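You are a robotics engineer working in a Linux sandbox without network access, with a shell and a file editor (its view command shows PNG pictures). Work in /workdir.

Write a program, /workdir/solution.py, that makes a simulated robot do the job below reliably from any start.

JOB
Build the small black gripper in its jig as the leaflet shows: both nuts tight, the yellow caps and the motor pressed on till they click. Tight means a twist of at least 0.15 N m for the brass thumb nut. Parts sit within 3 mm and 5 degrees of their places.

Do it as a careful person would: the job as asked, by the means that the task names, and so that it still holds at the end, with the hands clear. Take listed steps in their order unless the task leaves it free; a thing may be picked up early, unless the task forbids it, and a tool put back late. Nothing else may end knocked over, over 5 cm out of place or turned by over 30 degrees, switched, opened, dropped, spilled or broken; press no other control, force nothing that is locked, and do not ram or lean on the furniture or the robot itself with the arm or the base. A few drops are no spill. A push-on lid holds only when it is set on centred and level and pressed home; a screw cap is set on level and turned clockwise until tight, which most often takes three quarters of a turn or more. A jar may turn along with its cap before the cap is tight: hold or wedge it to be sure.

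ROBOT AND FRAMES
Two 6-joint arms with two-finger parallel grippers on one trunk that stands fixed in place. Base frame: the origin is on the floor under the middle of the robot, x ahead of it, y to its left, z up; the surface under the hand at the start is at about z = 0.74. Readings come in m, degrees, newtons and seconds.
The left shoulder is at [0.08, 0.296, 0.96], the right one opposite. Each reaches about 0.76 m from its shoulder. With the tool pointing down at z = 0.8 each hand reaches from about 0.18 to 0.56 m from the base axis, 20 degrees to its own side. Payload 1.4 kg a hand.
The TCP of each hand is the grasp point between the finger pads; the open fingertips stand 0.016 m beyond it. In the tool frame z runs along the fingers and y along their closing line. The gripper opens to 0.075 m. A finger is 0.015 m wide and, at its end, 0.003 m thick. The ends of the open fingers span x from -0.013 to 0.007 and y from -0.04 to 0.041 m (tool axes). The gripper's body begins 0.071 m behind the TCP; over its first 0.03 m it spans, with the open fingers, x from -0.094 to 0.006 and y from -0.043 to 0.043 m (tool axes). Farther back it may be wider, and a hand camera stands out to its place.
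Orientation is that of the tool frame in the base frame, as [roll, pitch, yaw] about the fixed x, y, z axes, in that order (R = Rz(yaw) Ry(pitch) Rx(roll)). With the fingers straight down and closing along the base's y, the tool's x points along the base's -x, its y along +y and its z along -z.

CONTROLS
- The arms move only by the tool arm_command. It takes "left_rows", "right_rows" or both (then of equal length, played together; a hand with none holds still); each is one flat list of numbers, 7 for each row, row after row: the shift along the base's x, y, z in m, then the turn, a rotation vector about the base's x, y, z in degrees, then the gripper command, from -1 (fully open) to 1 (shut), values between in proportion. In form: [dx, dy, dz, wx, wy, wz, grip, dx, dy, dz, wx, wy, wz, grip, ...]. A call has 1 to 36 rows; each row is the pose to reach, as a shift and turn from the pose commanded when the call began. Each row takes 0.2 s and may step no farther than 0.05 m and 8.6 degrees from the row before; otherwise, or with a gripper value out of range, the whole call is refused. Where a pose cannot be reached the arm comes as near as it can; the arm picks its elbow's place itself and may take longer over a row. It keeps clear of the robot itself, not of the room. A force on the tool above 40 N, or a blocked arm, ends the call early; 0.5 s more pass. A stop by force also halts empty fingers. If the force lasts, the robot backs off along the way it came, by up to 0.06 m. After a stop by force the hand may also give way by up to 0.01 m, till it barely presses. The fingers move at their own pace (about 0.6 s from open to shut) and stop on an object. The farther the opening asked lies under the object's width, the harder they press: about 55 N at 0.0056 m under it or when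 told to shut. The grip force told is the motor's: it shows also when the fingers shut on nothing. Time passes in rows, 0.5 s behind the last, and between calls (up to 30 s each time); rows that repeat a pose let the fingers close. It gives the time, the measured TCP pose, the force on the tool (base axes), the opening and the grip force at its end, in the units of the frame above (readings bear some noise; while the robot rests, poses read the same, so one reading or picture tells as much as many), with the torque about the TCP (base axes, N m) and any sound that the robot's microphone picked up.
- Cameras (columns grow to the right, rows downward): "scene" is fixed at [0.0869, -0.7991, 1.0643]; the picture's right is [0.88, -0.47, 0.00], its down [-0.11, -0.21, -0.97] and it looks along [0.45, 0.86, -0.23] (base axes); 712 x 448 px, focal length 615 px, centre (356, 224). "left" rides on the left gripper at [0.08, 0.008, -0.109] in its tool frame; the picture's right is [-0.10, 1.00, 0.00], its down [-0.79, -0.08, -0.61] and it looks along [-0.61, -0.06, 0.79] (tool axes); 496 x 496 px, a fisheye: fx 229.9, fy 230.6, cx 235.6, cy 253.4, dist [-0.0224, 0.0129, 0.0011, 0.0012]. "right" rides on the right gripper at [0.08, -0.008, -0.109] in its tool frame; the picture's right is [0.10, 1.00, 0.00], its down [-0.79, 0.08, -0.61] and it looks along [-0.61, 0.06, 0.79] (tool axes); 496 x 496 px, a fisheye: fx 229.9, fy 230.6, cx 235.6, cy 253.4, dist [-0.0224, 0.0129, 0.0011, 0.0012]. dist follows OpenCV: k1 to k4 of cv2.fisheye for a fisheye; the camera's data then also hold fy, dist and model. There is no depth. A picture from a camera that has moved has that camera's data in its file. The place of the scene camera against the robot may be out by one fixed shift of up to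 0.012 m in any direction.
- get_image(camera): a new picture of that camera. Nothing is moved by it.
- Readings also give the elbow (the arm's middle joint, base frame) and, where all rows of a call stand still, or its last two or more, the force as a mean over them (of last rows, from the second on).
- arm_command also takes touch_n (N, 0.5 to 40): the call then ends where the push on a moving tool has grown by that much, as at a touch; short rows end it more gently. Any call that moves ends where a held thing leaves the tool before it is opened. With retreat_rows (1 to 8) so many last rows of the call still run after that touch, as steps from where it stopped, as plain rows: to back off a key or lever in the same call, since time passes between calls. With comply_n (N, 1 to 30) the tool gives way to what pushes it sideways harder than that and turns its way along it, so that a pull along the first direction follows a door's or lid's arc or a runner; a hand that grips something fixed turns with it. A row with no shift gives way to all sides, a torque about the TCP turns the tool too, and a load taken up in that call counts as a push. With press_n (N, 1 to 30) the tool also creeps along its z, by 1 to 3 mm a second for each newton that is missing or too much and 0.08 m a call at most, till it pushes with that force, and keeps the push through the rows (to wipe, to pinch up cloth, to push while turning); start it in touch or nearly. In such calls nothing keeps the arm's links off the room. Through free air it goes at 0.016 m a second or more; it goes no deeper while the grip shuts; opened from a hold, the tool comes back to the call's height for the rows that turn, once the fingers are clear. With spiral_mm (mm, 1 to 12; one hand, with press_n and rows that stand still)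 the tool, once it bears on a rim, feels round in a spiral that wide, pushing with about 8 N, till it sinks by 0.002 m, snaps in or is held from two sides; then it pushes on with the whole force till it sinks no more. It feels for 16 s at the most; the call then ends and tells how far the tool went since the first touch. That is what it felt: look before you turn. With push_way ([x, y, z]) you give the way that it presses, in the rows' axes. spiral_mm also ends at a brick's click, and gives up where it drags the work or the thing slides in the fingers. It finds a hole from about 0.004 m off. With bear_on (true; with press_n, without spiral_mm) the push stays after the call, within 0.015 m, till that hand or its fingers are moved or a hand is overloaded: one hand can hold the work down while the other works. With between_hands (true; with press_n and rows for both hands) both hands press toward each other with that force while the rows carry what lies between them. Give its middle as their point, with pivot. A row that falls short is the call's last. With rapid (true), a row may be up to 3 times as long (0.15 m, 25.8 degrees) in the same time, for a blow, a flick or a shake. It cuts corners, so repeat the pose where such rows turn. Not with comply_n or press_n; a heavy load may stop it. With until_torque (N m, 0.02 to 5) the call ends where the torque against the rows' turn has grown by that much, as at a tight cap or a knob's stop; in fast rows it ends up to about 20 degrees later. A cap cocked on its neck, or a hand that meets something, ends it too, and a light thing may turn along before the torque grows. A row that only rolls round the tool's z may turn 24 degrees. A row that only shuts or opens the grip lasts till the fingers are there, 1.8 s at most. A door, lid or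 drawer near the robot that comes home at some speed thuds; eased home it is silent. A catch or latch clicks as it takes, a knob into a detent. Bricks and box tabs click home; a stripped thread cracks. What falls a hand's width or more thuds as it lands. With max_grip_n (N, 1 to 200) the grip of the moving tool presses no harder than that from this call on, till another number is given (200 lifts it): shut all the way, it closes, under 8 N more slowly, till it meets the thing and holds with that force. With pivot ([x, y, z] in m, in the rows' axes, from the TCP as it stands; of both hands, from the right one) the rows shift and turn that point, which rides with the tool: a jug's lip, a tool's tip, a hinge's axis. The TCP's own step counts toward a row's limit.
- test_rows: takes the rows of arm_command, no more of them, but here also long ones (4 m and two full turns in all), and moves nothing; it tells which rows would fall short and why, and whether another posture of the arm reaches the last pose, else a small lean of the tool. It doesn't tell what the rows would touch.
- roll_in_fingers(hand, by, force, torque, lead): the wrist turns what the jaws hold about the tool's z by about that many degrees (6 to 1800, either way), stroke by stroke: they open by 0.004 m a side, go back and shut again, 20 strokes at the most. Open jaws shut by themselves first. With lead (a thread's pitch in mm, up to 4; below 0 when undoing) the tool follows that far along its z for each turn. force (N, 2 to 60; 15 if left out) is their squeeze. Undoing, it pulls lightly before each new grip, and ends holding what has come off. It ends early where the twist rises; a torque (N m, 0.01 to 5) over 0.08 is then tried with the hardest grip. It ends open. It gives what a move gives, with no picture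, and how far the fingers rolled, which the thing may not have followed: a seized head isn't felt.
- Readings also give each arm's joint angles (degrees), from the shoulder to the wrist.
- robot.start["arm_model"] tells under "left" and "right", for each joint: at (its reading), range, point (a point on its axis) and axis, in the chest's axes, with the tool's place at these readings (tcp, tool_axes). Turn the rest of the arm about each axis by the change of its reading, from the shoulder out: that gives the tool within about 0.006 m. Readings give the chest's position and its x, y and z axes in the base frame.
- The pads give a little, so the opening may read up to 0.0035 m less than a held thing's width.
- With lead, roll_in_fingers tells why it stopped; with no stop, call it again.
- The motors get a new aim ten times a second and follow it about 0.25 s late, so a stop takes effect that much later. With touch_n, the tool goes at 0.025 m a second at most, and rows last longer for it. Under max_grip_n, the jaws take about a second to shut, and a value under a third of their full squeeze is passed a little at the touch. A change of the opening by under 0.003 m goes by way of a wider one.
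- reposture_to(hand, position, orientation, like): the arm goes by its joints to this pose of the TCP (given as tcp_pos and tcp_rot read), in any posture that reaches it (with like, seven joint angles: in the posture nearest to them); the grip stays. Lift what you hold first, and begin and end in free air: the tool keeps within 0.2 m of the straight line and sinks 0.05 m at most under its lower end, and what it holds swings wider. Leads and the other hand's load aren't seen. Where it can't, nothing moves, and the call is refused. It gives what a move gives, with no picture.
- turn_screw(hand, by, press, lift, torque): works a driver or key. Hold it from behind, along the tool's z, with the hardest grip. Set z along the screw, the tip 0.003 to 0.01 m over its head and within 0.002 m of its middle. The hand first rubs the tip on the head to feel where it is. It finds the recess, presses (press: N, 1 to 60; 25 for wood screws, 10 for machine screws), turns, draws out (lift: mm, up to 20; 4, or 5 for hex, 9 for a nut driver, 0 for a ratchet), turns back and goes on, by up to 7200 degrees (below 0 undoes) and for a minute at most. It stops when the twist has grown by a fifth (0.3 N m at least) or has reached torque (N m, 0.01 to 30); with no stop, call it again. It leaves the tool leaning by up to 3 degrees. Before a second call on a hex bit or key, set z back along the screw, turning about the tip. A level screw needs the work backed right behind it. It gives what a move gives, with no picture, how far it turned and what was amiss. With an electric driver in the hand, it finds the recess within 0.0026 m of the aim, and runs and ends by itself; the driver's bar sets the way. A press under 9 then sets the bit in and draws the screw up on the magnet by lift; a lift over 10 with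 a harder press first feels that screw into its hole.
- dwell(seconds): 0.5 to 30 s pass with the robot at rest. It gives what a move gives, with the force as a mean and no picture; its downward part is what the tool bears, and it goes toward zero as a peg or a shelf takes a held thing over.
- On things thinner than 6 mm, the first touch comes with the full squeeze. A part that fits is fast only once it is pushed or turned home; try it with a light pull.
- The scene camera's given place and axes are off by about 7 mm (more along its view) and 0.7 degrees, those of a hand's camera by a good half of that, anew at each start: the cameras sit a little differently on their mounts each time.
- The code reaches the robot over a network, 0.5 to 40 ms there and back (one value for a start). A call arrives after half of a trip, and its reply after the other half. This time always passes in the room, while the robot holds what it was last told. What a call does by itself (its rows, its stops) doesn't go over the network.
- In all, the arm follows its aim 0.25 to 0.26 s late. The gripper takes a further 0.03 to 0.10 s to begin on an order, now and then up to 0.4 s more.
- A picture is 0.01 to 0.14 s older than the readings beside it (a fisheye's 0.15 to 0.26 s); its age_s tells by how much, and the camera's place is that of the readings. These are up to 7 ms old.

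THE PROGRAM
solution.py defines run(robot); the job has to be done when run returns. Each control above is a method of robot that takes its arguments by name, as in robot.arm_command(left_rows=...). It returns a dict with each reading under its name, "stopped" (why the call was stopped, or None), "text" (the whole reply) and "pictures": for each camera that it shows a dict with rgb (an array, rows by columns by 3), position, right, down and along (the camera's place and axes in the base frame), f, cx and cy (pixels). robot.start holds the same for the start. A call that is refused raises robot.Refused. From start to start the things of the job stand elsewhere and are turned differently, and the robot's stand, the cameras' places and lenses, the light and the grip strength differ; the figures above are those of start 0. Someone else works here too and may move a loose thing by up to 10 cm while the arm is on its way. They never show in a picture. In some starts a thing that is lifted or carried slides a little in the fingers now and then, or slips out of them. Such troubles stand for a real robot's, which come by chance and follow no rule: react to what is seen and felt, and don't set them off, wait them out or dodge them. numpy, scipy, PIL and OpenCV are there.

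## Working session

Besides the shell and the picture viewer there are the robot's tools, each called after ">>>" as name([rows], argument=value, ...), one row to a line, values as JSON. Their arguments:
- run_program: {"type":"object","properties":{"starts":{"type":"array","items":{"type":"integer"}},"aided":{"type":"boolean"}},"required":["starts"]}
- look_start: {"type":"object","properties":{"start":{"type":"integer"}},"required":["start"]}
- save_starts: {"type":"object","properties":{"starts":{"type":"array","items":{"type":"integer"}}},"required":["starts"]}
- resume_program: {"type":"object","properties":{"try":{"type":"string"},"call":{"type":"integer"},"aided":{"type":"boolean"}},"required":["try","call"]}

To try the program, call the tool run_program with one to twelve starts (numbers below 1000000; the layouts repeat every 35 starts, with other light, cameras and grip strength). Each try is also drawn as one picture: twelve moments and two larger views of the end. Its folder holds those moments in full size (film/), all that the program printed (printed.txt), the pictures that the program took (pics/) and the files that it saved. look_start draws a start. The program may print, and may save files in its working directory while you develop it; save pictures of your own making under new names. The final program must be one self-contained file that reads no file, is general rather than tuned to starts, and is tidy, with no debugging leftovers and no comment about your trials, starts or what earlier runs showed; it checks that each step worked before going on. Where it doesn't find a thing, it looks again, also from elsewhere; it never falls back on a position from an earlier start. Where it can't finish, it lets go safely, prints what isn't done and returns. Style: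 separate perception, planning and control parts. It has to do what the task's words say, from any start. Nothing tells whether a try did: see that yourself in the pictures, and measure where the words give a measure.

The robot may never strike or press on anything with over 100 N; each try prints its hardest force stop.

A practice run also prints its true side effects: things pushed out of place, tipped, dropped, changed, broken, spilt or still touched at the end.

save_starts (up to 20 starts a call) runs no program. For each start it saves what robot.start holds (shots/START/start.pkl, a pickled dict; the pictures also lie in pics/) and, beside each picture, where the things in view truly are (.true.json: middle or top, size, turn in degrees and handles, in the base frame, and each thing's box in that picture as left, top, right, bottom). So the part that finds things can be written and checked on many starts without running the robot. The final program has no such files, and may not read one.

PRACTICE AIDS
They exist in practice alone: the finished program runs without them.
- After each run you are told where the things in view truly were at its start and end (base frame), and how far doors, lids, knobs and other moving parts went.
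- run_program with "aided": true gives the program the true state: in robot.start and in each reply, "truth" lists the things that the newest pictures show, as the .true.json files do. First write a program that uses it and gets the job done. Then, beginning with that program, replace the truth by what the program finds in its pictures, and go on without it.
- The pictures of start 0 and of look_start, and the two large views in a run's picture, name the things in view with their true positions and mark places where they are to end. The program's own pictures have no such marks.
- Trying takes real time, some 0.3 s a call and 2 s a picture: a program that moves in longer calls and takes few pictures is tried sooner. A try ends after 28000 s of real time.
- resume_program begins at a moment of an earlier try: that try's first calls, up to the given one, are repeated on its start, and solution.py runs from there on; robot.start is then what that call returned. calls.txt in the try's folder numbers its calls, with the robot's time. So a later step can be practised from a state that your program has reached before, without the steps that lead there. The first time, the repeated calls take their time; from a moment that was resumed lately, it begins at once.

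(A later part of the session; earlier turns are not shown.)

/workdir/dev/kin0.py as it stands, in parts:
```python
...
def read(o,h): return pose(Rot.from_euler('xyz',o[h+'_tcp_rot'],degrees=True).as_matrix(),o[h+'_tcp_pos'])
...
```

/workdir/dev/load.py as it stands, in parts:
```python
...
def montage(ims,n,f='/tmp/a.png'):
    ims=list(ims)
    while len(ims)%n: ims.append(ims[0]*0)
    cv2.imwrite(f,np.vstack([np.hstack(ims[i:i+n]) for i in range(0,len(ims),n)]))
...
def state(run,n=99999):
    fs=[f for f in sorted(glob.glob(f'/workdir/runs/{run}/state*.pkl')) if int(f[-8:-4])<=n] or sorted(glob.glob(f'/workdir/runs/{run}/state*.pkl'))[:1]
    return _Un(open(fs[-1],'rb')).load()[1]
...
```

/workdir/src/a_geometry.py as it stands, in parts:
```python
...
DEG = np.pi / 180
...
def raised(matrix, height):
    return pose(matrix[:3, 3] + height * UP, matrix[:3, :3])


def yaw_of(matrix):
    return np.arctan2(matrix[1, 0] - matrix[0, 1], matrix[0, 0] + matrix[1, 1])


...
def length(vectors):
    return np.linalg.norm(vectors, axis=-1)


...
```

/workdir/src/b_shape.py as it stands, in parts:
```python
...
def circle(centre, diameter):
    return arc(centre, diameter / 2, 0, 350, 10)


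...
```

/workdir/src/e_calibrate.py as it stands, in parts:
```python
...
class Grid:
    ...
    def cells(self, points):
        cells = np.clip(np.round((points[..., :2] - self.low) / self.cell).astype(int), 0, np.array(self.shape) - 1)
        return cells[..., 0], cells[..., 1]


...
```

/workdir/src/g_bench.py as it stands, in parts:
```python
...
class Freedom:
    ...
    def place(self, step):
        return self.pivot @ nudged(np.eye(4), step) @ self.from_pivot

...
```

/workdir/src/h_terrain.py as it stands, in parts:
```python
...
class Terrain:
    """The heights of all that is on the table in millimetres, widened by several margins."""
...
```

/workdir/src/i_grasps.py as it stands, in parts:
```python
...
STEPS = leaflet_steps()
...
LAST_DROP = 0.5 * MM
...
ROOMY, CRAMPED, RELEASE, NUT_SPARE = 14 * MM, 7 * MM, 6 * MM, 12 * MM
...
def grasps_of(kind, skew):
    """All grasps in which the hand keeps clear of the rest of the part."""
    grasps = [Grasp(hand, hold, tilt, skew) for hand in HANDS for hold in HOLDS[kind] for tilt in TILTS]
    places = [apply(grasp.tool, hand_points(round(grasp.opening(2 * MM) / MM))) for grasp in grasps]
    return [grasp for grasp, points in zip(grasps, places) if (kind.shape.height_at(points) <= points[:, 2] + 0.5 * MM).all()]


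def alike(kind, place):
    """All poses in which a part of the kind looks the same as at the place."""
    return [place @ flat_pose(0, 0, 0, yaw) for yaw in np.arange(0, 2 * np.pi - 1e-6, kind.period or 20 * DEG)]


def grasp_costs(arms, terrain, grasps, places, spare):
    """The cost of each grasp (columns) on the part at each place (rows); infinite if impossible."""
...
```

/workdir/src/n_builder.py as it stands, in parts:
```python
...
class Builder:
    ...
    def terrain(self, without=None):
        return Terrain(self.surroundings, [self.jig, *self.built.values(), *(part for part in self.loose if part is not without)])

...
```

```bash
cd /workdir && cat src/i_grasps.py src/j_routes.py src/m_rig.py; cat dev/harness.py dev/build.py
```

```text
# ======================================================================================
# Planning: the leaflet's steps, and grasps that take a part to its seat
# ======================================================================================


class Step:
    """A part's seat in the jig (mm, degrees), and how far it goes down over its pins.

    The anchors are what it has to meet, each as the label of an earlier step and a point.
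    """

    def __init__(self, label, kind, at, level, yaw, depth, anchors):
        self.label, self.kind, self.depth = label, kind, depth * MM
        self.seat = flat_pose(*np.multiply(at, MM), level * MM, yaw * DEG)
        self.anchors = [(base, np.r_[point, level] * MM) for base, point in anchors]


def leaflet_steps():
    sides = {"left": np.array([-1, 1]), "right": np.array([1, 1])}
    knuckle, joint = GEAR_PIN + LINK_ARM, IDLER_PIN + LINK_ARM
    steps = [Step("body", BODY, (0, 0), 0, 0, 5, [("jig", (0, 0))])]
    for name, kinds, at in (("gear link", (BRASS_LINK, STEEL_LINK), GEAR_PIN), ("idler link", (IDLER, IDLER), IDLER_PIN)):
        steps += [Step(f"{side} {name}", kind, at * flip, 8, 90 + (LINK_ANGLE - 90) * flip[0], 12.5,
                       [("body", at * flip)] * 9 + [("jig", (at + LINK_ARM) * flip)])
                  for (side, flip), kind in zip(sides.items(), kinds)]
    steps += [Step("sensor", SENSOR, SENSOR_SEAT, 8, 0, 6, [("body", SENSOR_SEAT)]),
              Step("pinion", PINION, PINION_PIN, 8, 0, 7, [("body", PINION_PIN)])]
    steps += [Step(f"{side} finger", kind, knuckle * flip, 16.3, 0, 15.5,
                   [(f"{side} gear link", knuckle * flip), (f"{side} idler link", joint * flip)])
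              for (side, flip), kind in zip(sides.items(), (LEFT_FINGER, RIGHT_FINGER))]
    steps += [Step(f"{side} {name} cap", CAP, at * flip, 24.5, 0, 7.3, [(f"{side} {name} link", at * flip)])
              for side, flip in sides.items() for name, at in (("idler", joint), ("gear", knuckle))]
    steps += [Step(f"{side} pad", PAD, (knuckle + FINGER_TAB) * flip, 23.3, 0, 18, [(f"{side} finger", (knuckle + FINGER_TAB) * flip)])
              for side, flip in sides.items()]
    steps += [Step("cover", COVER, (0, 0), 17, 0, 17, [("body", STUD * flip) for flip in sides.values()])]
    steps += [Step(f"{side} nut", NUT, STUD * flip, 29, 0, 6, [("body", STUD * flip)]) for side, flip in sides.items()]
    return {step.label: step for step in steps + [Step("motor", MOTOR, PINION_PIN, 17.8, 0, 12, [("body", PINION_PIN)])]}


STEPS = leaflet_steps()


def seat_on(step, jig, bases):
    """The step's seat, moved along with the parts that it rests on."""
    drawn = np.array([point for _, point in step.anchors])
    found = np.array([apply(inverse(jig.place) @ bases[base].place @ inverse(STEPS[base].seat), point) if base in bases else point
                      for base, point in step.anchors])
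    found[:, 2] = drawn[:, 2]
    turn = np.angle(complex(*(found[-1] - found[0])[:2]) * complex(*(drawn[-1] - drawn[0])[:2]).conjugate() + 1e-12)
    return jig.place @ pose(found.mean(0), rot_z(turn)) @ pose(-drawn.mean(0)) @ step.seat


def flats(at, heading, width, level=0, cost=0.0):
    """Holds on two parallel faces: place (mm), heading (degrees), width, finger tips' level, cost."""
    return [(at, heading + turn, width, level, cost) for turn in (0, 180)]


def all_round(at, width, level, cost=0.0, pitch=20, first=0):
    return [(at, heading, width, level, cost) for heading in np.arange(first, first + 360, pitch)]


def mirrored_holds(holds):
    return [((-x, y), 180 - heading, *rest) for (x, y), heading, *rest in holds]


WING_HOLDS = flats((28, -14), 0, 54) + flats((-28, -14), 0, 54)
PIN_HOLDS = all_round((42, 0), 5.8, 10.5, 1.6)
GEAR_LINK_HOLDS = flats((29, 0), 0, 13, 2.5, 0.3) + all_round((0, 0), 34.5, 0, 0, 22.5, 5.75) + PIN_HOLDS
FINGER_HOLDS = (flats((-4.2, 12), 109.1, 14.8) + flats((-17.5, 37.9), 123.6, 14, cost=0.4)
                + flats(FINGER_TAB, 90, 6, 11, 1.2) + flats(FINGER_TAB, 0, 22, 11, 1.5))
HOLDS = {
    BODY: WING_HOLDS + flats((0, -53), 90, 29, 6) + flats((0, 22), 90, 34, cost=0.4),
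    BRASS_LINK: GEAR_LINK_HOLDS,
    STEEL_LINK: GEAR_LINK_HOLDS,
    IDLER: flats((15, 0), 0, 13) + flats((22, 0), 0, 13, 2.5, 0.3) + PIN_HOLDS,
    SENSOR: [((0, 0), 0, 14, 0, 0), ((0, 0), 90, 24, 0, 0)],
    PINION: [((0, 0), heading, 8, 10.5, 0) for heading in (0, 18)],
    LEFT_FINGER: mirrored_holds(FINGER_HOLDS),
    RIGHT_FINGER: FINGER_HOLDS,
    CAP: [((0, 0), 0, 13.6, 2, 0)],
    PAD: [((0, 0), 90, 15, 2, 0), ((0, 0), 0, 30, 2, 0.1)],
    COVER: WING_HOLDS + flats((0, 22), 90, 34, cost=0.4) + flats((44, -14), 0, 54, cost=1.5) + flats((-44, -14), 0, 54, cost=1.5),
    NUT: [((0, 0), 0, 23.5, 3, 0)],
    MOTOR: [((0, 0), 0, 26.6, 22, 0)],
}
TILTS = np.array([-40, -30, -20, -10, 0, 10, 17, 24, 30, 35, 40, 45, 50, 53]) * DEG
HOVER = 0.05
STROKE_STEP = 7 * DEG
LAST_DROP = 0.5 * MM

# How much wider than a part the fingers open: to take it from the table, to take it from
# among other things, to let it go, and to turn freely round a nut.
ROOMY, CRAMPED, RELEASE, NUT_SPARE = 14 * MM, 7 * MM, 6 * MM, 12 * MM


class Grasp:
    """A hand, and its tool's pose in the part's frame.

    A grasp that comes askew to the faces turns the part as it shuts, by an uncertain angle.
    It only serves to fetch a part from where no other grasp reaches it.
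    """

    def __init__(self, hand, hold, tilt, skew=0):
        at, heading, width, level, cost = hold
        self.hand, self.tilt, self.width, self.level, self.askew = hand, tilt, width * MM, level * MM, skew != 0
        self.round = width in (5.8, 8, 34.5)
        self.span = self.width + 0.5 * MM * abs(skew)
        self.cost = cost + 0.6 * ((tilt - 8 * DEG) / (40 * DEG)) ** 2 + 3 * (tilt > 51 * DEG) + 0.15 * abs(skew)
        turn = tool_rotation((heading + skew) * DEG, tilt)
        pad = turn @ PAD_POINT
        lowest = (FINGER_TIP @ turn.T)[:, 2].min()
        self.tool = pose(np.r_[np.multiply(at, MM) - pad[:2], self.level - lowest], turn)

    def opening(self, spare):
        return min(self.span + spare, FULL_OPENING)


@functools.lru_cache(maxsize=None)
def grasps_of(kind, skew):
    """All grasps in which the hand keeps clear of the rest of the part."""
    grasps = [Grasp(hand, hold, tilt, skew) for hand in HANDS for hold in HOLDS[kind] for tilt in TILTS]
    places = [apply(grasp.tool, hand_points(round(grasp.opening(2 * MM) / MM))) for grasp in grasps]
    return [grasp for grasp, points in zip(grasps, places) if (kind.shape.height_at(points) <= points[:, 2] + 0.5 * MM).all()]


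def alike(kind, place):
    """All poses in which a part of the kind looks the same as at the place."""
    return [place @ flat_pose(0, 0, 0, yaw) for yaw in np.arange(0, 2 * np.pi - 1e-6, kind.period or 20 * DEG)]


def grasp_costs(arms, terrain, grasps, places, spare):
    """The cost of each grasp (columns) on the part at each place (rows); infinite if impossible."""
    tools = np.array(places)[:, None] @ np.array([grasp.tool for grasp in grasps])
    costs = np.full(tools.shape[:2], np.inf)
    for hand, opening in {(grasp.hand, grasp.opening(spare)) for grasp in grasps}:
        group = np.flatnonzero([(grasp.hand, grasp.opening(spare)) == (hand, opening) for grasp in grasps])
        leeway = np.minimum(arms[hand].leeway(tools[:, group]), arms[hand].leeway(pose(HOVER * UP) @ tools[:, group]))
        rows, columns = np.nonzero(leeway > 3 * DEG)
        clearance = terrain.clearance(tools[rows, group[columns]], hand_points(round(opening / MM)))
        costs[rows, group[columns]] = (np.array([np.inf, 1.0, 0.3, 0.0])[clearance]
                                       + np.maximum(1 - leeway[rows, columns] / (25 * DEG), 0) ** 2)
    return costs + [grasp.cost for grasp in grasps]


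def resting_spots(terrain, table, part):
    """Free spots across the table where the part can be put down to be taken anew."""
    room, places = terrain.room(table), terrain.COARSE.places
    need, spots = part.kind.shape.radius + 8 * MM, []
    for wish in ((0.33, 0.0), (0.38, 0.17), (0.38, -0.17), (0.4, 0.33), (0.4, -0.33)):
        liking = np.where(room > need, np.minimum(room - need, 0.025) - 0.25 * length(places - wish), -np.inf)
        if liking.max() > -0.04:
            spots.append(places.reshape(-1, 2)[liking.argmax()])
    return spots


class Transfer:
    """One carry: the grasp, and the part's pose before and after."""

    def __init__(self, grasp, source, goal, final):
        self.grasp, self.source, self.goal, self.final = grasp, source, goal, final


def plan_transfer(arms, terrain, table, part, seat, avoid=()):
    """The cost of the best way to the seat, by way of the table if need be, and its first carry."""
    kind, grasps = part.kind, grasps_of(part.kind, 0)
    stops = [alike(kind, raised(part.place, LAST_DROP)), alike(kind, raised(seat, LAST_DROP))]
    if grasp_costs(arms, terrain, grasps, stops[0], ROOMY).min() > 4:
        grasps = [grasp for skew in (0, -20, 20, -40, 40) for grasp in grasps_of(kind, skew)]
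    spares = (ROOMY if part.on_table else CRAMPED, RELEASE)
    tables = [grasp_costs(arms, terrain, grasps, places, spare) for places, spare in zip(stops, spares)]
    tables[0] += [1.5 * list(avoid).count(grasp) for grasp in grasps]
    tables[1] = 2 * tables[1] + [np.inf if grasp.askew else 2 * (grasp.tilt > 42 * DEG) for grasp in grasps]
    if not part.on_table or (tables[0].min(0) + tables[1].min(0)).min() > tables[0].min() + tables[1].min() + 1:
        for spot in resting_spots(terrain, table, part):
            for yaw in np.arange(0, kind.period or 1e-6, 30 * DEG):
                stops.append(alike(kind, flat_pose(*spot, TABLE, yaw) @ pose(-kind.shape.middle * (1, 1, 0))))
                tables.append(grasp_costs(arms, terrain, grasps, stops[-1], ROOMY))
    costs = np.array([table.min(0) for table in tables])
    carries = np.array([(row + costs).min(1) for row in costs]) + 1
    np.fill_diagonal(carries, np.inf)
    if not part.on_table:
        carries[0, 1] = np.inf
    to_go = np.where(np.arange(len(stops)) == 1, 0, np.inf)
    for _ in range(3):
        to_go = np.minimum(to_go, (carries + to_go).min(1))
    stop = (carries[0] + to_go).argmin()
    chosen = (costs[0] + costs[stop]).argmin()
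    source, goal = (stops[i][tables[i][:, chosen].argmin()] for i in (0, stop))
    return carries[0, stop] + to_go[stop], Transfer(grasps[chosen], raised(source, -LAST_DROP), raised(goal, -LAST_DROP * (stop == 1)), stop == 1)


def free_strokes(arms, terrain, grasp, seat):
    """The unbroken clockwise runs of poses through which the grasp can turn a nut at the seat."""
    places = np.array([flat_pose(*seat[:3, 3], yaw) for yaw in np.arange(30, -31, -1) * STROKE_STEP])
    runs, count = ndimage.label(grasp_costs(arms, terrain, [grasp], places, NUT_SPARE)[:, 0] < grasp.cost + 0.4)
    return [places[runs == number] for number in range(1, count + 1)]


def plan_stroke(arms, terrain, seat):
    """The best grasp for running a nut down at the seat, and the nut's poses in one stroke."""
    choices = [(grasp, places[max(0, len(places) // 2 - 13):][:27])
               for grasp in grasps_of(NUT, 0) for places in free_strokes(arms, terrain, grasp, seat)]
    return max(choices, key=lambda choice: len(choice[1]) - 6 * choice[0].cost, default=(None, []))


# ======================================================================================
# Planning: routes and viewpoints
# ======================================================================================


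def rest_pose(arm):
    return arm.station(20 * DEG * OUTWARD[arm.hand], 0.27, 0.215, 12 * DEG)


def survey_poses(arms):
    """Stations from which the two hands, side by side, see the whole table."""
    stations = [(0.27, 40, 12), (0.27, 0, 12), (0.27, -40, 12), (0.46, -30, 20), (0.48, 0, 22), (0.46, 30, 20)]
    return [{hand: arm.station(bearing * DEG, reach, 0.215, tilt * DEG) for hand, arm in arms.items()}
            for reach, bearing, tilt in stations]


def calibration_poses(arm, jig):
    """Views of the jig from nearby, with the wrist turned in various ways."""
    side, poses = OUTWARD[arm.hand], []
    offsets = lattice((0.135, 0.03), (0.21, 0.03), (0.02, 0.02)) + (-0.06, 0, 0.12)
    for turn, tilt, roll in ((0, 35, 0), (-45, 22, 15), (-60, 15, -15), (0, 10, 0), (60, 15, 15), (45, 22, -15)):
        rotation = tool_rotation(arm.bearing(jig.middle) + turn * DEG * side, tilt * DEG, roll * DEG * side)
        tools = np.array([pose(jig.place[:3, 3] + offset, rotation) for offset in offsets])
        tools = tools[arm.leeway(tools) > 4 * DEG]
        if len(tools):
            rays = np.array([apply(inverse(tool @ arm.mount()), jig.middle) for tool in tools])
            poses.append(tools[np.argmin(length(unit(rays) - (0, -0.5, 0.86)) + 2 * length(rays))])
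    return poses


def plan_route(arm, terrain, start, goal, points, other_limb):
    """Waypoints on which the points that ride with the tool pass clear of everything, or None."""
    def drawn_back(tool, back, up, aside=0):
        return pose(up * UP - rot_z(arm.bearing(tool[:3, 3])) @ (back, aside, 0)) @ tool

    def gap(tool):
        return other_limb.query(limb_points(arm, tool), distance_upper_bound=0.1)[0].min()

    def clear(corners, margins):
        if arm.leeway(np.array(corners[1:])).min() < 1.5 * DEG:
            return False
        joints = arm.joints_for(np.array(corners))
        path = np.vstack([np.linspace(a, b, int(abs(b - a).max() / DEG) + 2) for a, b in zip(joints, joints[1:])])
        tools = np.array([arm.tool(angles) for angles in path])
        from_ends = np.minimum(*(abs(path - joints[end]).max(1) for end in (0, -1)))
        sunk = tools.copy()
        sunk[:, 2, 3] -= np.minimum(from_ends * 0.1, 12 * MM)
        return (terrain.clearance(sunk, points) >= np.minimum(from_ends // (1.5 * DEG), margins)).all() \
            and all(gap(tool) > least_gap for tool in tools[::4])

    least_gap = min(0.03, 0.8 * gap(start))
    detours = [(0, 0), (0, 0.03), (0.03, 0.06), (0.08, 0.02), (0.08, 0.09), (0.15, 0.15), (0.03, 0.06, 0.07), (0.03, 0.06, -0.07)]
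    vias = [[drawn_back(tool, *detour) for tool, detour in zip((start, goal), pair) if any(detour)]
            for pair in sorted(itertools.product(detours, repeat=2), key=lambda pair: np.abs(np.concatenate(pair)).sum())]
    return next((via + [goal] for margins in (3, 1) for via in vias + [[rest_pose(arm)]] if clear([start, *via, goal], margins)), None)


# ======================================================================================
# Control: moving the arms
# ======================================================================================


class Setback(Exception):
    """A step did not work out this time."""


class Lost(Setback):
    """A part is not where it was thought to be."""


class Rig:
    """The robot's two arms, driven in true poses."""

    ROW_SHIFT, ROW_TURN = 0.04, 7.5 * DEG
    FRICTION = np.array([0.13, 0.42, 0.17, 0.14, 0.17, 0.18]) * DEG
    JITTER = np.array([0.12, 0.6, 1.5, 1.5, 0.5, 0.5]) * DEG

    def __init__(self, robot):
        self.robot, self.reading = robot, robot.start
        self.arms = {hand: Arm(hand, robot.start["chest position"]) for hand in HANDS}
        self.aim = {hand: self._read_pose(hand) for hand in HANDS}
        self.joints = {hand: self.arms[hand].backward(self.aim[hand]) for hand in HANDS}
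        self.trend = {hand: np.zeros(6) for hand in HANDS}
        self.grip = {hand: FULL_OPENING for hand in HANDS}
        self.lag = {hand: np.zeros(6) for hand in HANDS}
        self.heard = []

    def _read_pose(self, hand):
        turn = Rotation.from_euler("xyz", self.reading[hand + "_tcp_rot"], degrees=True)
        return pose(self.reading[hand + "_tcp_pos"], turn.as_matrix())

    def tool(self, hand):
        return self.arms[hand].tool(self.joints[hand], self.trend[hand])

    def opening(self, hand):
        return self.reading[hand + "_gripper_width"]

    def twist(self, hand, point):
        """The torque on the tool about the vertical through the point."""
        lever = self.tool(hand)[:3, 3] - point
        return self.reading[hand + "_moment"][2] + np.cross(lever, self.reading[hand + "_wrist_force"])[2]

    def has_heard(self, sound):
        return any(sound in line for line in self.heard)

    def look(self, hand):
        picture = self.robot.get_image(camera=hand)["pictures"][hand]
        return View(picture, self.arms[hand], self.joints[hand], self.trend[hand], self.opening(hand))

    def play(self, routes):
        """Sends routes of motor angles, one row each. Returns False if the robot cut them short."""
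        count = max(len(route) for route in routes.values())
        for first in range(0, count, 36):
            rows, aims = {}, {}
            for hand, route in routes.items():
                poses = [self.arms[hand].forward(route[min(i, len(route) - 1)]) for i in range(first, min(first + 36, count))]
                steps = np.array([difference(aim, self.aim[hand]) for aim in poses]) / (1, 1, 1, DEG, DEG, DEG)
                grips = np.full(len(poses), 1 - 2 * self.grip[hand] / FULL_OPENING)
                rows[hand + "_rows"], aims[hand] = np.c_[steps.round(7), grips].ravel().tolist(), poses[-1]
            self.reading = self.robot.arm_command(**rows)
            for hand, arm in self.arms.items():
                joints = arm.backward(self._read_pose(hand))
                self.trend[hand] = np.clip(self.trend[hand] + (joints - self.joints[hand]) / (0.25 * DEG), -1, 1)
                self.joints[hand] = joints
            self.heard += [line for line in self.reading["text"].splitlines() if line.startswith("heard")]
            if self.reading["stopped"] or "out of reach" in self.reading["text"]:
                self.aim.update({hand: self._read_pose(hand) for hand in routes})
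                if "left the tool" in self.reading["text"]:
                    raise Lost("the part slipped out of the fingers")
                return False
            self.aim.update(aims)
        return True

    def paced(self, hand, waypoints, speed=1.0):
        """Rows that run through the motor angles from the present aim, easing in and out."""
        arm = self.arms[hand]
        corners = [arm.backward(self.aim[hand])] + list(waypoints)
        path = np.vstack([np.linspace(start, end, int(abs(end - start).max() / (3 * DEG)) + 2)[:-1]
                          for start, end in zip(corners, corners[1:])] + [corners[-1]])
        poses = [arm.forward(joints) for joints in path]
        steps = np.array([difference(after, before) for before, after in zip(poses, poses[1:])])
        times = np.maximum(length(steps[:, :3]) / self.ROW_SHIFT, length(steps[:, 3:]) / self.ROW_TURN) / speed
        times = np.r_[0, np.cumsum(times + 1e-9)]
        rates = np.r_[0.5, np.ones(max(0, int(np.ceil(times[-1] - 1.3)))), 0.6, 0.2] if times[-1] > 0.4 else np.ones(1)
        moments = np.cumsum(rates) / rates.sum() * times[-1]
        return np.stack([np.interp(moments, times, angles) for angles in path.T], 1)

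    def follow(self, waypoints, speed=1.0, rest=1):
        """Moves each hand through its true poses and lets it come to rest."""
        routes = {hand: self.paced(hand, self.arms[hand].joints_for(np.array(poses)), speed)
                  for hand, poses in waypoints.items()}
        if not self.play({hand: np.vstack([route] + [route[-1]] * rest) for hand, route in routes.items()}):
            raise Setback("a move was cut short")

    def aim_for(self, hand, goals):
        """The motor angles to ask for, given the joints' friction and how they lately lagged."""
        joints = self.arms[hand].joints_for(goals) + self.trend[hand] * self.arms[hand].errors[17:]
        if not np.isfinite(joints).all():
            raise Setback("a pose is out of reach")
        return joints + self.lag[hand] + self.FRICTION * np.tanh((joints - self.joints[hand]) / self.JITTER)

    def ease(self, hand, goal, speed, learn=0.0):
        """A fine move to a true pose. Returns the step that is left; learn tells how much to note it."""
        if self.play({hand: self.paced(hand, [self.aim_for(hand, goal)], speed)}):
            wanted, reached = self.arms[hand].joints_for(np.array([goal, self.tool(hand)]))
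            self.lag[hand] += learn * np.nan_to_num((wanted - reached) / max(1, abs(wanted - reached).max() / (2 * DEG)))
        return difference(goal, self.tool(hand))

    def settle(self, hand, goal):
        """Creeps up on a true pose against the joints' friction."""
        for _ in range(4):
            error = self.ease(hand, goal, 0.08, 0.5)
            if abs(error[2]) < 0.8 * MM and length(error[:2]) < 2 * MM:
                break

    def relax(self, hand):
        """Takes the strain out of the arm, leaving it where it is."""
        self.play({hand: self.paced(hand, [self.joints[hand]], 0.4)})

    def set_grip(self, hand, opening):
        """Opens or shuts the fingers, with the arm at ease where it is."""
        self.grip[hand] = opening
        self.play({hand: [self.joints[hand]] * 4})



# ---- development harness (not part of the final program) ----
import pickle as _pk, time as _time, os as _os, glob as _glob, json as _json, traceback as _tb
np.set_printoptions(precision=1, suppress=True, linewidth=220, floatmode='fixed')
U = np.r_[[MM] * 3, [DEG] * 3]
_log = None; _rec = None
def DEBUG(*a, **k):
    if a: print('%3d' % _rec.n, *[('%.2f' % v if isinstance(v, float) else v) for v in a], file=_log, flush=True)
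    if 'fit' in k:
        v, sights, x = k['fit']
        if _ov.get('n') != _rec.n:
            _ov.update(n=_rec.n, L=[])
        _ov['L'].append(np.vstack([s.project(x) for s in sights] + [np.zeros((0, 2))]))
        if len(sights) == 1 and sights[0].shape is not JIG.shape: _ov.update(c=v.project(apply(sights[0].pose_of(x), sights[0].shape.middle)), sc=3 if sights[0].shape.radius < 0.04 else 2)
        c, sc = _ov.get('c', (240, 240)), _ov.get('sc', 2)
        M = np.array([[-sc, 0, 190 + sc * c[0]], [0, -sc, 120 + sc * c[1]]], float)
        im = cv2.warpAffine(v.rgb[..., ::-1], M, (380, 260), flags=cv2.INTER_CUBIC); im = (255 * (im / 255.) ** 0.7).astype('u1'); raw = im.copy()
        for P, col in zip(_ov['L'], ((255, 0, 255), (255, 255, 0), (0, 255, 0), (0, 0, 255))):
            for q in P @ M[:, :2].T + M[:, 2]: cv2.circle(im, tuple(np.round(q * 8).astype(int)), 3, col, -1, cv2.LINE_AA, 3)
        cv2.imwrite('fit%04d.jpg' % _rec.n, np.hstack([raw, im]), [cv2.IMWRITE_JPEG_QUALITY, 93])
_ov = {}
def TRUE(thing):
    T = _rec.last.get('truth') or []
    T = T.get('things', []) if isinstance(T, dict) else T
    T = [t for t in T if thing.kind.name.split()[-1] in t['name'].split()[-1]]
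    if not T: return ''
    t = min(T, key=lambda t: length(np.array(t['centre']) - thing.middle))
    return 'TRUE %s' % np.r_[(t['centre'] - thing.middle) / MM, wrapped(t['yaw'] - yaw_of(thing.place) / DEG, thing.kind.period / DEG or 360), t.get('tilt', 0)]
class _P(_pk.Pickler):
    def persistent_id(s, o):
        if isinstance(o, Kind): return ('kind', o.name)
        if isinstance(o, _Rec): return ('robot', 0)
        if isinstance(o, type) and globals().get(o.__name__) is o and o.__module__ == Kind.__module__: return ('class', o.__name__)
class _Un(_pk.Unpickler):
    def persistent_load(s, p):
        if p[0] == 'robot': return _rec
        if p[0] == 'class': return globals()[p[1]]
        return [k for k in globals().values() if isinstance(k, Kind) and k.name == p[1]][0]
class _Rec:
    def __init__(s, robot):
        s._r = robot; s.start = robot.start; s.Refused = robot.Refused; s.n = 0; s.last = robot.start
        s._f = open('calls.pkl', 'wb'); _pk.dump(('start', {}, robot.start), s._f)
    def __getattr__(s, name):
        if name.startswith('_'): raise AttributeError(name)
        def call(**k):
            o = getattr(s._r, name)(**k); s.n += 1
            _pk.dump((name, k, o), s._f); s._f.flush(); s.last = o
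            if name != 'get_image':
                extra = [l for l in o['text'].split('\n') if not l.startswith(('left_', 'right_', 'chest', 'time', 'stops so far')) and 'joints allow' not in l]
                if extra: DEBUG('   [t=%.0f]' % o.get('time_s', 0), ' | '.join(extra)[:400])
            return o
        return call
def _key(o): return '%s_%s' % ('_'.join('%.3f' % v for v in o['left_tcp_pos']), '_'.join('%.3f' % v for v in o['right_tcp_pos']))
def SAVE(b, tag, *extra):
    if 'time_s' not in _rec.last: b.rig.reading = _rec.dwell(seconds=0.5)
    o = _rec.last
    with open('state%04d.pkl' % _rec.n, 'wb') as f: _P(f).dump((_rec.n, b, extra))
    with open('/workdir/runs/index.txt', 'a') as f: print(_os.path.abspath('state%04d.pkl' % _rec.n), *o['left_tcp_pos'], *o['right_tcp_pos'], o['time_s'] * 1e-4, file=f)
    DEBUG('SAVED', tag, 't=%.0f' % o['time_s'])
def run(robot):
    global _log, _rec
    cv2.setNumThreads(1); t = _time.time(); _log = open('log.txt', 'w'); _rec = _Rec(robot); o = robot.start
    try:
        if o['time_s'] > 0:
            rows = [l.split() for l in open('/workdir/runs/index.txt')][::-1]
            gap, f = min((length(np.array(r[1:], float) - np.r_[o['left_tcp_pos'], o['right_tcp_pos'], o['time_s'] * 1e-4]), r[0]) for r in rows)
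            if 'STATE' in globals(): gap, f = 1, STATE
            _rec.n, b, extra = _Un(open(f, 'rb')).load(); DEBUG('resumed', f, gap * 1000); b.rig.heard = []
            if gap > 0.0015:
                b.rig.reading = o; _rec.n += 1000
                for h in HANDS: b.rig.aim[h] = b.rig._read_pose(h); b.rig.joints[h] = b.arms[h].backward(b.rig.aim[h])
            for l, t_ in b.built.items(): t_.place = b.jig.place @ STEPS[l].seat
        else:
            b, extra = Builder(_rec), (); b.survey(); SAVE(b, 'survey')
        experiment(b, *extra)
    except Exception:
        DEBUG(_tb.format_exc()); print(_tb.format_exc()[-90:])
    print('real %.0f cpu %.0f' % (_time.time() - t, _time.process_time()))
import glob,sys
s=''.join(open(f).read() for f in sorted(glob.glob('/workdir/src/*.py'),key=lambda f:f.replace('c_arm','c_u')))
for extra in sys.argv[1:]: s+=open(f'/workdir/dev/{extra}.py').read()
open('/workdir/solution.py','w').write(s.rstrip()+'\n')
```

```bash
cd /workdir && ls dev runs; cat dev/x1.py dev/load.py dev/mkset.py dev/t_fake.py dev/sm.py dev/lg dev/st dev/pk dev/fits.py dev/ed.py; df -h . | tail -1
```

```text
dev:
build.py
ed.py
fitfing.py
fitjig.py
fitkin.py
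fitkin2.py
fitkin3.py
fitparts.py
fits.py
harness.py
intr.py
kin0.py
lg
load.py
m.py
mkset.py
pk
rect0.py
sm.py
st
t_cal.py
t_det.py
t_fake.py
t_plan.py
t_reach.py
t_seat.py
util0.py
x1.py
x2.py
x_survey.py

runs:
008_start0
008_start36
008_start37
008_start41
008_start42
008_start43
008_start47
008_start48
008_start50
008_start51
008_start52
008_start54
009_start0
009_start36
009_start50
010_start0
011_start0
011_start36
011_start41
011_start50
011_start52
019_start41
020_start41
021_start41
022_start41
023_start41
024_start0
024_start36
024_start37
024_start38
024_start39
024_start42
024_start43
024_start47
024_start50
024_start51
024_start52
024_start54
025_start36
026_start73
026_start74
026_start75
026_start76
026_start78
026_start79
026_start80
026_start81
026_start83
026_start84
026_start85
026_start88
index.txt
def experiment(b):
    for step in STEPS.values():
        if step.label not in b.built: b.do_step(step); SAVE(b, step.label)
import glob,pickle,sys,time
for _f in sorted(glob.glob('/workdir/src/*.py'),key=lambda f:f.replace('c_arm','c_u')): exec(compile(open(_f).read(),_f,'exec'))
np.set_printoptions(precision=2,suppress=True,linewidth=220)
U=np.r_[[MM]*3,[DEG]*3]
def DEBUG(*a,**k):
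    if a: print(*a)
def calls(run):
    f=open(glob.glob(f'/workdir/runs/{run}/calls.pkl')[0],'rb')
    while True:
        try: yield pickle.load(f)
        except EOFError: return
def montage(ims,n,f='/tmp/a.png'):
    ims=list(ims)
    while len(ims)%n: ims.append(ims[0]*0)
    cv2.imwrite(f,np.vstack([np.hstack(ims[i:i+n]) for i in range(0,len(ims),n)]))
def draw(view,sights,scale=3,crop=None,centre=None,gamma=1):
    im=cv2.resize(view.rgb[...,::-1],None,fx=scale,fy=scale,interpolation=cv2.INTER_CUBIC)
    if gamma!=1: im=(255*(im/255.)**gamma).astype('u1')
    for s in sights:
        for q,m in zip(s.pixels,s.edges.materials): cv2.circle(im,tuple(np.round(((q+0.5)*scale-0.5)*8).astype(int)),5,(0,0,255) if MATERIALS[m] not in('crease','red') else (255,255,0),-1,cv2.LINE_AA,3)
    if crop:
        if centre is None: P=sights[-1].pixels;centre=(P.min(0)+P.max(0))/2
        im=cv2.getRectSubPix(im,(crop,crop),tuple(map(float,np.array(centre)*scale)))
    return cv2.rotate(im,cv2.ROTATE_180)
class Fake:
    """ideal robot, for checking moves"""
    class Refused(Exception): pass
    def __init__(s,n=0):
        s.start=pickle.load(open(f'/workdir/shots/{n}/start.pkl','rb'));s.o=dict(s.start,stopped=None,text='');s.t=0
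    def get_image(s,camera): return s.start
    def arm_command(s,**k):
        for h in HANDS:
            if h+'_rows' in k:
                r=np.array(k[h+'_rows']).reshape(-1,7);assert np.isfinite(r).all();d=np.diff(np.vstack([np.zeros(7),r]),axis=0);assert length(d[:,:3]).max()<0.05
                s.o[h+'_tcp_pos']=s.o[h+'_tcp_pos']+r[-1,:3];s.o[h+'_tcp_rot']=(Rotation.from_rotvec(r[-1,3:6],degrees=True)*Rotation.from_euler('xyz',s.o[h+'_tcp_rot'],degrees=True)).as_euler('xyz',degrees=True)
        s.t+=0.5+0.2*len(r);return s.o
class Replay:
    """answers with the recorded replies"""
    class Refused(Exception): pass
    def __init__(s,run): s.it=calls(run);s.start=next(s.it)[2];s.n=0
    def _next(s,name):
        n,k,o=next(s.it);s.n+=1;assert n==name,(s.n,n,name);s.args=k;return o
    def get_image(s,**k): return s._next('get_image')
    def arm_command(s,**k): return s._next('arm_command')
def truth(n):
    import json;T={}
    for f in glob.glob(f'/workdir/shots/{n%35}/pics/*.true.json'):
        for t in json.load(open(f))['things']: T[t['name'],tuple(t['centre'])]=t
    return list(T.values())
NAMES={'gripper body':'body','left gripper finger':'left finger','right gripper finger':'right finger','finger pad':'pad','drive pinion':'pinion','gear sensor':'sensor','gripper cover':'cover','pin cap':'cap','brass thumb nut':'nut','gripper motor':'motor'}
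def true_parts(n):
    out=[]
    for t in truth(n):
        k=NAMES.get(t['name'],t['name'])
        if k in SHAPES: out.append((k,flat_pose(*t['centre'][:2],TABLE,t['yaw']*DEG)@pose(-SHAPES[k].middle*[1,1,0])))
    return out
KINDS={k.name:k for k in list(globals().values()) if isinstance(k,Kind)}
def survey(n):
    arms,views,jig,_=pickle.load(open(f'/tmp/sv{n}.pkl','rb'))
    return arms,views,Thing(JIG,jig),[Thing(KINDS[k],p) for k,p in pickle.load(open(f'/tmp/parts{n}.pkl','rb'))]
class _Un(pickle.Unpickler):
    def persistent_load(s,p): return None if p[0]=='robot' else globals()[p[1]] if p[0]=='class' else KINDS[p[1]]
def state(run,n=99999):
    fs=[f for f in sorted(glob.glob(f'/workdir/runs/{run}/state*.pkl')) if int(f[-8:-4])<=n] or sorted(glob.glob(f'/workdir/runs/{run}/state*.pkl'))[:1]
    return _Un(open(fs[-1],'rb')).load()[1]
def first_call(run):
    l=open(f'/workdir/runs/{run}/log.txt').readline().split()
    return int(l[0]) if l[1]=='resumed' else 0
def history(run,arms=None):
    """yields n, name, args, reply, rig (state after the call), view"""
    it=calls(run);r=Replay(run);rig=Rig(r);rig.arms=arms or state(run).arms;next(it)
    for n,(name,k,o) in enumerate(it,1+first_call(run)):
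        v=None
        if name=='get_image': h=k['camera'];v=View(o['pictures'][h],rig.arms[h],rig.joints[h],rig.trend[h],rig.opening(h))
        elif 'left_tcp_pos' in o:
            rig.reading=o
            for h,arm in rig.arms.items():
                j=arm.backward(rig._read_pose(h));rig.trend[h]=np.clip(rig.trend[h]+(j-rig.joints[h])/(0.25*DEG),-1,1);rig.joints[h]=j
        yield n,name,k,o,rig,v
def crop(v,centre,sc=4,size=(380,300),pts=(),gamma=.6):
    c=v.pixels_of(np.asarray(centre));M=np.array([[-sc,0,size[0]/2+sc*c[0]],[0,-sc,size[1]/2+sc*c[1]]])
    im=cv2.warpAffine(v.rgb[...,::-1],M,size,flags=cv2.INTER_CUBIC);im=(255*(im/255.)**gamma).astype('u1')
    for P,col in zip(pts,((255,0,255),(255,255,0),(0,255,0),(0,0,255))):
        for q in v.pixels_of(P)@M[:,:2].T+M[:,2]: cv2.circle(im,tuple(np.round(q*8).astype(int)),4,col,-1,cv2.LINE_AA,3)
    return im
def lines(run,word):
    return [(int(l.split()[0]),l.split(None,1)[1].strip()) for l in open(f'/workdir/runs/{run}/log.txt') if len(l.split())>1 and l.split()[0].isdigit() and l.split(None,1)[1].startswith(word)]
def true_of(o,kind,near):
    T=[t for t in o['truth'] if kind.name.split()[-1] in t['name'].split()[-1] and (kind.name.split()[0] in t['name'])]
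    return min(T,key=lambda t:length(np.array(t['centre'])-near)) if T else None
def records(pat,test=lambda r:True):
    for f in sorted(glob.glob(f'/tmp/set_{pat}*.pkl')):
        for r in pickle.load(open(f,'rb')):
            if test(r): yield r
def true_pose(t,kind): return flat_pose(*t['centre'],t['yaw']*DEG)@pose(-kind.shape.middle)
def edge_pts(kind,q,v): return apply(q,kind.shape.edges_from(apply(inverse(q),v.camera[:3,3])).points)
# collects hover / shut / watch / seated views of every final carry, with a reference pose from the truth
exec(open('/workdir/dev/load.py').read())
import os,re
for run in [os.path.basename(d) for a in sys.argv[1:] for d in sorted(glob.glob(f'/workdir/runs/{a}*'))]:
    marks={n:l for w in('hover','shut','watch','seated') for n,l in lines(run,w)};heads=lines(run,'==');out=[]
    for n,name,k,o,rig,v in history(run):
        if v is not None and n in marks:
            h=[l for m,l in heads if m<n][-1];m=re.match(r'== (.*) (left|right) ([\d.]+) (-?[\d.]+) (\w+)',h)
            v.rgb=v.rgb.copy()
            out.append(dict(run=run,n=n,what=marks[n].split()[0],label=m[1],hand=v.arm.hand,width=float(m[3]),tilt=float(m[4]),view=v,tool=rig.tool(v.arm.hand),truth=o['truth'],line=marks[n]))
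    pickle.dump(out,open(f'/tmp/set_{run}.pkl','wb'));print(run,len(out),end='; ')
exec(open('/workdir/dev/load.py').read())
def fit_upright(k,p,*a): return p,1.
def SAVE(*a):pass
def TRUE(*a):return ''
def fit_work(v,j,bases,o): return bases
def fit_thing(v,f,o=()): return f.thing
rng=np.random.default_rng(int(time.time()))
def fit_seated(v,k,s,o): return Thing(k,s),rng.random()>RESEAT
_pick=Builder.pick
def pick(s,p,tr):
    s.rig.opening=lambda h:max(s.rig.grip[h],tr.grasp.width if h==tr.grasp.hand else 0);return _pick(s,p,tr)
Builder.pick=pick
_sd=Builder.screw_down
def sd(s,*a):
    global RESEAT
    s.rig.opening=lambda h:max(s.rig.grip[h],.023);r,RESEAT=RESEAT,0;_sd(s,*a);RESEAT=r
Builder.screw_down=sd
Rig.has_heard=lambda s,w:w=='snap'
Rig.twist=lambda s,h,p:0.5
def DEBUG(*a,**k):
    global last
    if a and a[0]=='==': last=a
    if a and (a[0]=='setback' or a[0]=='==' and a[-1]>9 or a[0]=='stroke' and a[-1]<100): print('  ',*[round(x,1) if isinstance(x,float) else x for x in a[1:]],end=';')
RESEAT=float(sys.argv[2])
for n in sys.argv[3:]:
    b=Builder(Fake(0));t0=time.time()
    if '_' in n: s=state(n,1);b.jig,b.loose,b.table,b.surroundings=s.jig,s.loose,s.table,s.surroundings;arms=s.arms
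    else:
        arms,views,jig,P=survey(int(n));b.jig,b.loose=jig,P;b.table,b.surroundings=survey_surroundings(views[:12],Terrain.COARSE,P+[jig])
    for h in HANDS: b.arms[h].errors=arms[h].errors
    for p in b.loose:
        if rng.random()<float(sys.argv[1]):
            room=b.terrain(p).room(b.table)
            for _ in range(50):
                d=rot_z(rng.uniform(0,7))@(rng.uniform(.03,.1),0,0);m=p.middle+d
                if room[Terrain.COARSE.cells(m)]>p.kind.shape.radius+.01 and m[0]>.21 and min(length((m-a.base)[:2]) for a in arms.values())<.68: p.place=pose(d)@p.place;break
    print(n,end=':')
    try:
        for st in STEPS.values(): b.do_step(st)
    except Exception as e: print(' FAIL',repr(e),last,[p.middle for p in b.loose if p.kind is st.kind],end='')
    print(' sim %.0f cpu %.0f'%(b.rig.robot.t,time.time()-t0),flush=True)
import sys,re,glob
for d in sorted(sum([glob.glob(f'/workdir/runs/{a}*') for a in sys.argv[1:]],[])):
    out=[];n=0;first=None
    for l in open(d+'/log.txt'):
        w=l.split()
        if len(w)<2: continue
        if w[1]=='==':
            m=re.match(r'\s*\d+ == (.*) (left|right) ([\d.]+) (-?[\d.]+) (\w+)',l)
            out.append(' '+''.join(x[0] for x in m[1].split()[:-1])+m[1].split()[-1][:3].title()+('' if m[5]=='True' else '>'))
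        elif w[1]=='peck': out.append('.')
        elif w[1]=='setback': out.append('[%s@%s]'%(' '.join(w[-2:]),w[0]))
        elif w[1]=='SAVED' and w[2]=='dropped': out.append('[DROP@%s]'%w[0])
        elif w[1]=='NOTE': out.append('[%s@%s]'%(' '.join(w[2:]),w[0]))
        elif 'heard' in l and 'snap' not in l: out.append('{%s@%s}'%(l.split('heard: ')[1].split()[0],w[0]))
        elif re.match(r'\S*(Error|Lost|Setback)',w[0]): out.append(' !'+l[:50].strip())
    print(d.split('start')[1]+':',re.sub(r'\.+',lambda m:'' if len(m[0])==1 else str(len(m[0])),''.join(out)))
#!/bin/bash
sed -e 's/  */ /g; s/\[ /[/g; s/-0\.0\b/0/g; s/\b0\.0\b/0/g; s/\b0\././g' /workdir/runs/$1/log.txt | awk -v a=${2:-0} -v b=${3:-99999} '($1+0>0) && ($1>=a && $1<=b)' | cut -c1-${W:-220}
#!/bin/bash
# st RUN label
dev/lg $1 | awk -v L="== $2" '/ == /{p=index($0,L)>0} p' | grep -v "^[0-9]* \(touch\|SAVED\)"
#!/bin/bash
W=170 dev/st $1 "$2" | grep -v "hover\|floor" | awk '/ stir [0-9]/{gsub(/[][]/,""); if(++c<'${3:-7}') printf "(%s %s %s y%s) ", $6,$7,$8,$11; next} / peck /{next} {c=0;print}'
import cv2,sys,numpy as np
ims=[];run=None
for a in sys.argv[1:]:
    if '_' in a: run=a
    else: ims.append(cv2.putText(cv2.imread(f'/workdir/runs/{run}/fit{int(a):04d}.jpg'),f'{run[9:]}:{a}',(4,16),0,0.5,(255,255,255),1))
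if len(ims)%2 and len(ims)>1: ims.append(ims[0]*0)
cv2.imwrite('/tmp/a.png',np.vstack([np.hstack(ims[i:i+2]) for i in range(0,len(ims),2)]))
import glob
def _f(n): return glob.glob(f'/workdir/src/{n}*.py')[0] if '/' not in n else '/workdir/'+n
def rep(n,a,b):
    s=open(_f(n)).read();assert s.count(a)==1,(n,s.count(a),a[:80]);open(_f(n),'w').write(s.replace(a,b))
def span(n,a,b,new):
    s=open(_f(n)).read();assert s.count(a)==1,(n,s.count(a),a);i=s.index(a);j=s.index(b,i+1) if b else len(s);open(_f(n),'w').write(s[:i]+new+s[j:])
/dev/vda        252G  8.3G   73G  11% /
```

```bash
cd /workdir && cp -r src old/src_026 && python dev/sm.py 026; cat > /tmp/t1.py <<'E'
exec(open('/workdir/dev/load.py').read())
ims=[]
for run,label in(('026_start80','motor'),('026_start83','right pad')):
    b=state(run);st=STEPS[label];p=[p for p in b.loose if p.kind is st.kind][0]
    T=b.terrain(p);seat=b.jig.place@st.seat
    print(run,p.middle,p.score,[length((p.middle-a.base)[:2]) for a in b.arms.values()],'seat',seat[:3,3],yaw_of(b.jig.place)/DEG)
    G=[g for s in(0,-20,20,-40,40) for g in grasps_of(p.kind,s)]
    for nm,pl,sp in(('src',p.place,ROOMY),('src',p.place,CRAMPED),('seat',seat,RELEASE)):
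        c=grasp_costs(b.arms,T,G,alike(p.kind,raised(pl,LAST_DROP)),sp);print(nm,c.min(),np.isfinite(c).sum())
        c=grasp_costs(b.arms,Terrain(b.surroundings*0,[]),G,alike(p.kind,raised(pl,LAST_DROP)),sp);print(' free',c.min(),np.isfinite(c).sum())
    im=cv2.applyColorMap(np.clip(T.heights.astype(int)*3,0,255).astype('u1'),cv2.COLORMAP_JET);r,c=T.GRID.cells(p.middle);cv2.circle(im,(int(c),int(r)),12,(255,255,255),2)
    ims.append(cv2.resize(im[::-1,::-1],None,fx=.5,fy=.5))
montage(ims,1)
E
python /tmp/t1.py
```

```text
73:  Bod lgLin rgLin liLin> liLin riLin> riLin Sen Pin3[reseat@262] Pin> Pin lFin> lFin rFin> rFin liCap lgCap riCap rgCap lPad rPad Cov lNut[tight 61@706] rNut[tight 56@851] Mot
74:  Bod lgLin> lgLin rgLin> rgLin liLin2 riLin> riLin2 Sen Pin4 lFin2 rFin liCap lgCap riCap rgCap lPad rPad> rPad2 Cov lNut14[go on@617] lNut2[tight 56@773] rNut[tight 56@920] Mot
75:  Bod lgLin4 rgLin> rgLin liLin2 riLin> riLin Sen Pin8[reseat@294] Pin> Pin6[reseat@358] Pin> Pin2 lFin> lFin rFin liCap lgCap riCap rgCap lPad4 rPad> rPad2 Cov> Cov[the fingers@683][DROP@683] Cov lNut[tight 56@851] rNut4[tight 60@1020] Mot[it was@1024] Mot
76:  Bod lgLin> lgLin rgLin liLin riLin> riLin Sen> Sen Pin4 lFin> lFin rFin>[it was@322] rFin> rFin liCap2 lgCap2 riCap> riCap rgCap> rgCap lPad rPad> rPad Cov lNut[tight 59@756] rNut[tight 60@915] Mot
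78:  Bod lgLin rgLin liLin> liLin14[go on@204] liLin14[go on@282] liLin14[go on@363] liLin> liLin> liLin> liLin> liLin> liLin> liLin> liLin> !RuntimeError: gave up
79:  Bod> Bod lgLin[the fingers@99][DROP@99] lgLin2 rgLin liLin> liLin[it was@180] liLin riLin> riLin2 Sen Pin lFin> lFin5 rFin> rFin2 liCap lgCap riCap2 rgCap lPad rPad Cov>[the fingers@564][DROP@564] Cov> Cov lNut[tight 60@760] rNut[tight 61@907] Mot
80:  Bod lgLin> lgLin rgLin> rgLin liLin riLin2 Sen Pin3[reseat@262] Pin> Pin2[reseat@315] Pin> Pin lFin[it was@363] lFin rFin> rFin liCap lgCap riCap rgCap lPad4 rPad> rPad Cov> Cov lNut2[tight 57@800] rNut[tight 56@947] Mot>
81:  Bod3 lgLin> lgLin[it was@95] lgLin rgLin liLin riLin Sen Pin lFin rFin liCap lgCap riCap rgCap2 lPad rPad Cov lNut[tight 56@619] rNut[tight 56@766] Mot
83:  Bod lgLin rgLin> rgLin liLin riLin Sen Pin3[reseat@245] Pin> Pin lFin rFin> rFin liCap lgCap riCap rgCap2 lPad rPad>
84:  Bod lgLin rgLin liLin riLin> riLin Sen Pin lFin rFin liCap2 lgCap riCap rgCap lPad rPad> rPad Cov lNut[tight 61@627] rNut8[tight 56@798] Mot[go down@824] Mot
85:  Bod lgLin> lgLin rgLin2 liLin riLin> riLin Sen Pin lFin> lFin rFin liCap4 lgCap riCap rgCap5 lPad rPad> rPad Cov> Cov lNut[tight 58@722] rNut> rNut[tight 58@888] Mot
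88:  Bod> Bod lgLin> lgLin rgLin liLin2 riLin> riLin Sen Pin3[reseat@279] Pin> Pin4 lFin> lFin rFin> rFin2 liCap lgCap2 riCap rgCap2 lPad rPad14[go on@631] rPad14[go on@713] rPad14[go on@795] rPad> rPad4 Cov> Cov lNut[tight 61@1048] rNut[tight 56@1192] Mot
026_start80 [0.78 0.33 0.76] 0.4525049701782085 [np.float64(0.7158351832673636), np.float64(0.950939313612504)] seat [ 0.5  -0.01  0.77] -91.1163492954211
src inf 0
 free inf 0
src inf 0
 free inf 0
seat 0.06208023320733291 650
 free 0.06208023320733291 650
026_start83 [ 0.76 -0.32  0.75] 0.2562140511574901 [np.float64(0.9365377531985896), np.float64(0.7004636751681375)] seat [ 0.64 -0.02  0.77] -88.99644070037489
src inf 0
 free inf 0
src inf 0
 free inf 0
seat 0.513375 20
 free 0.513375 20
```

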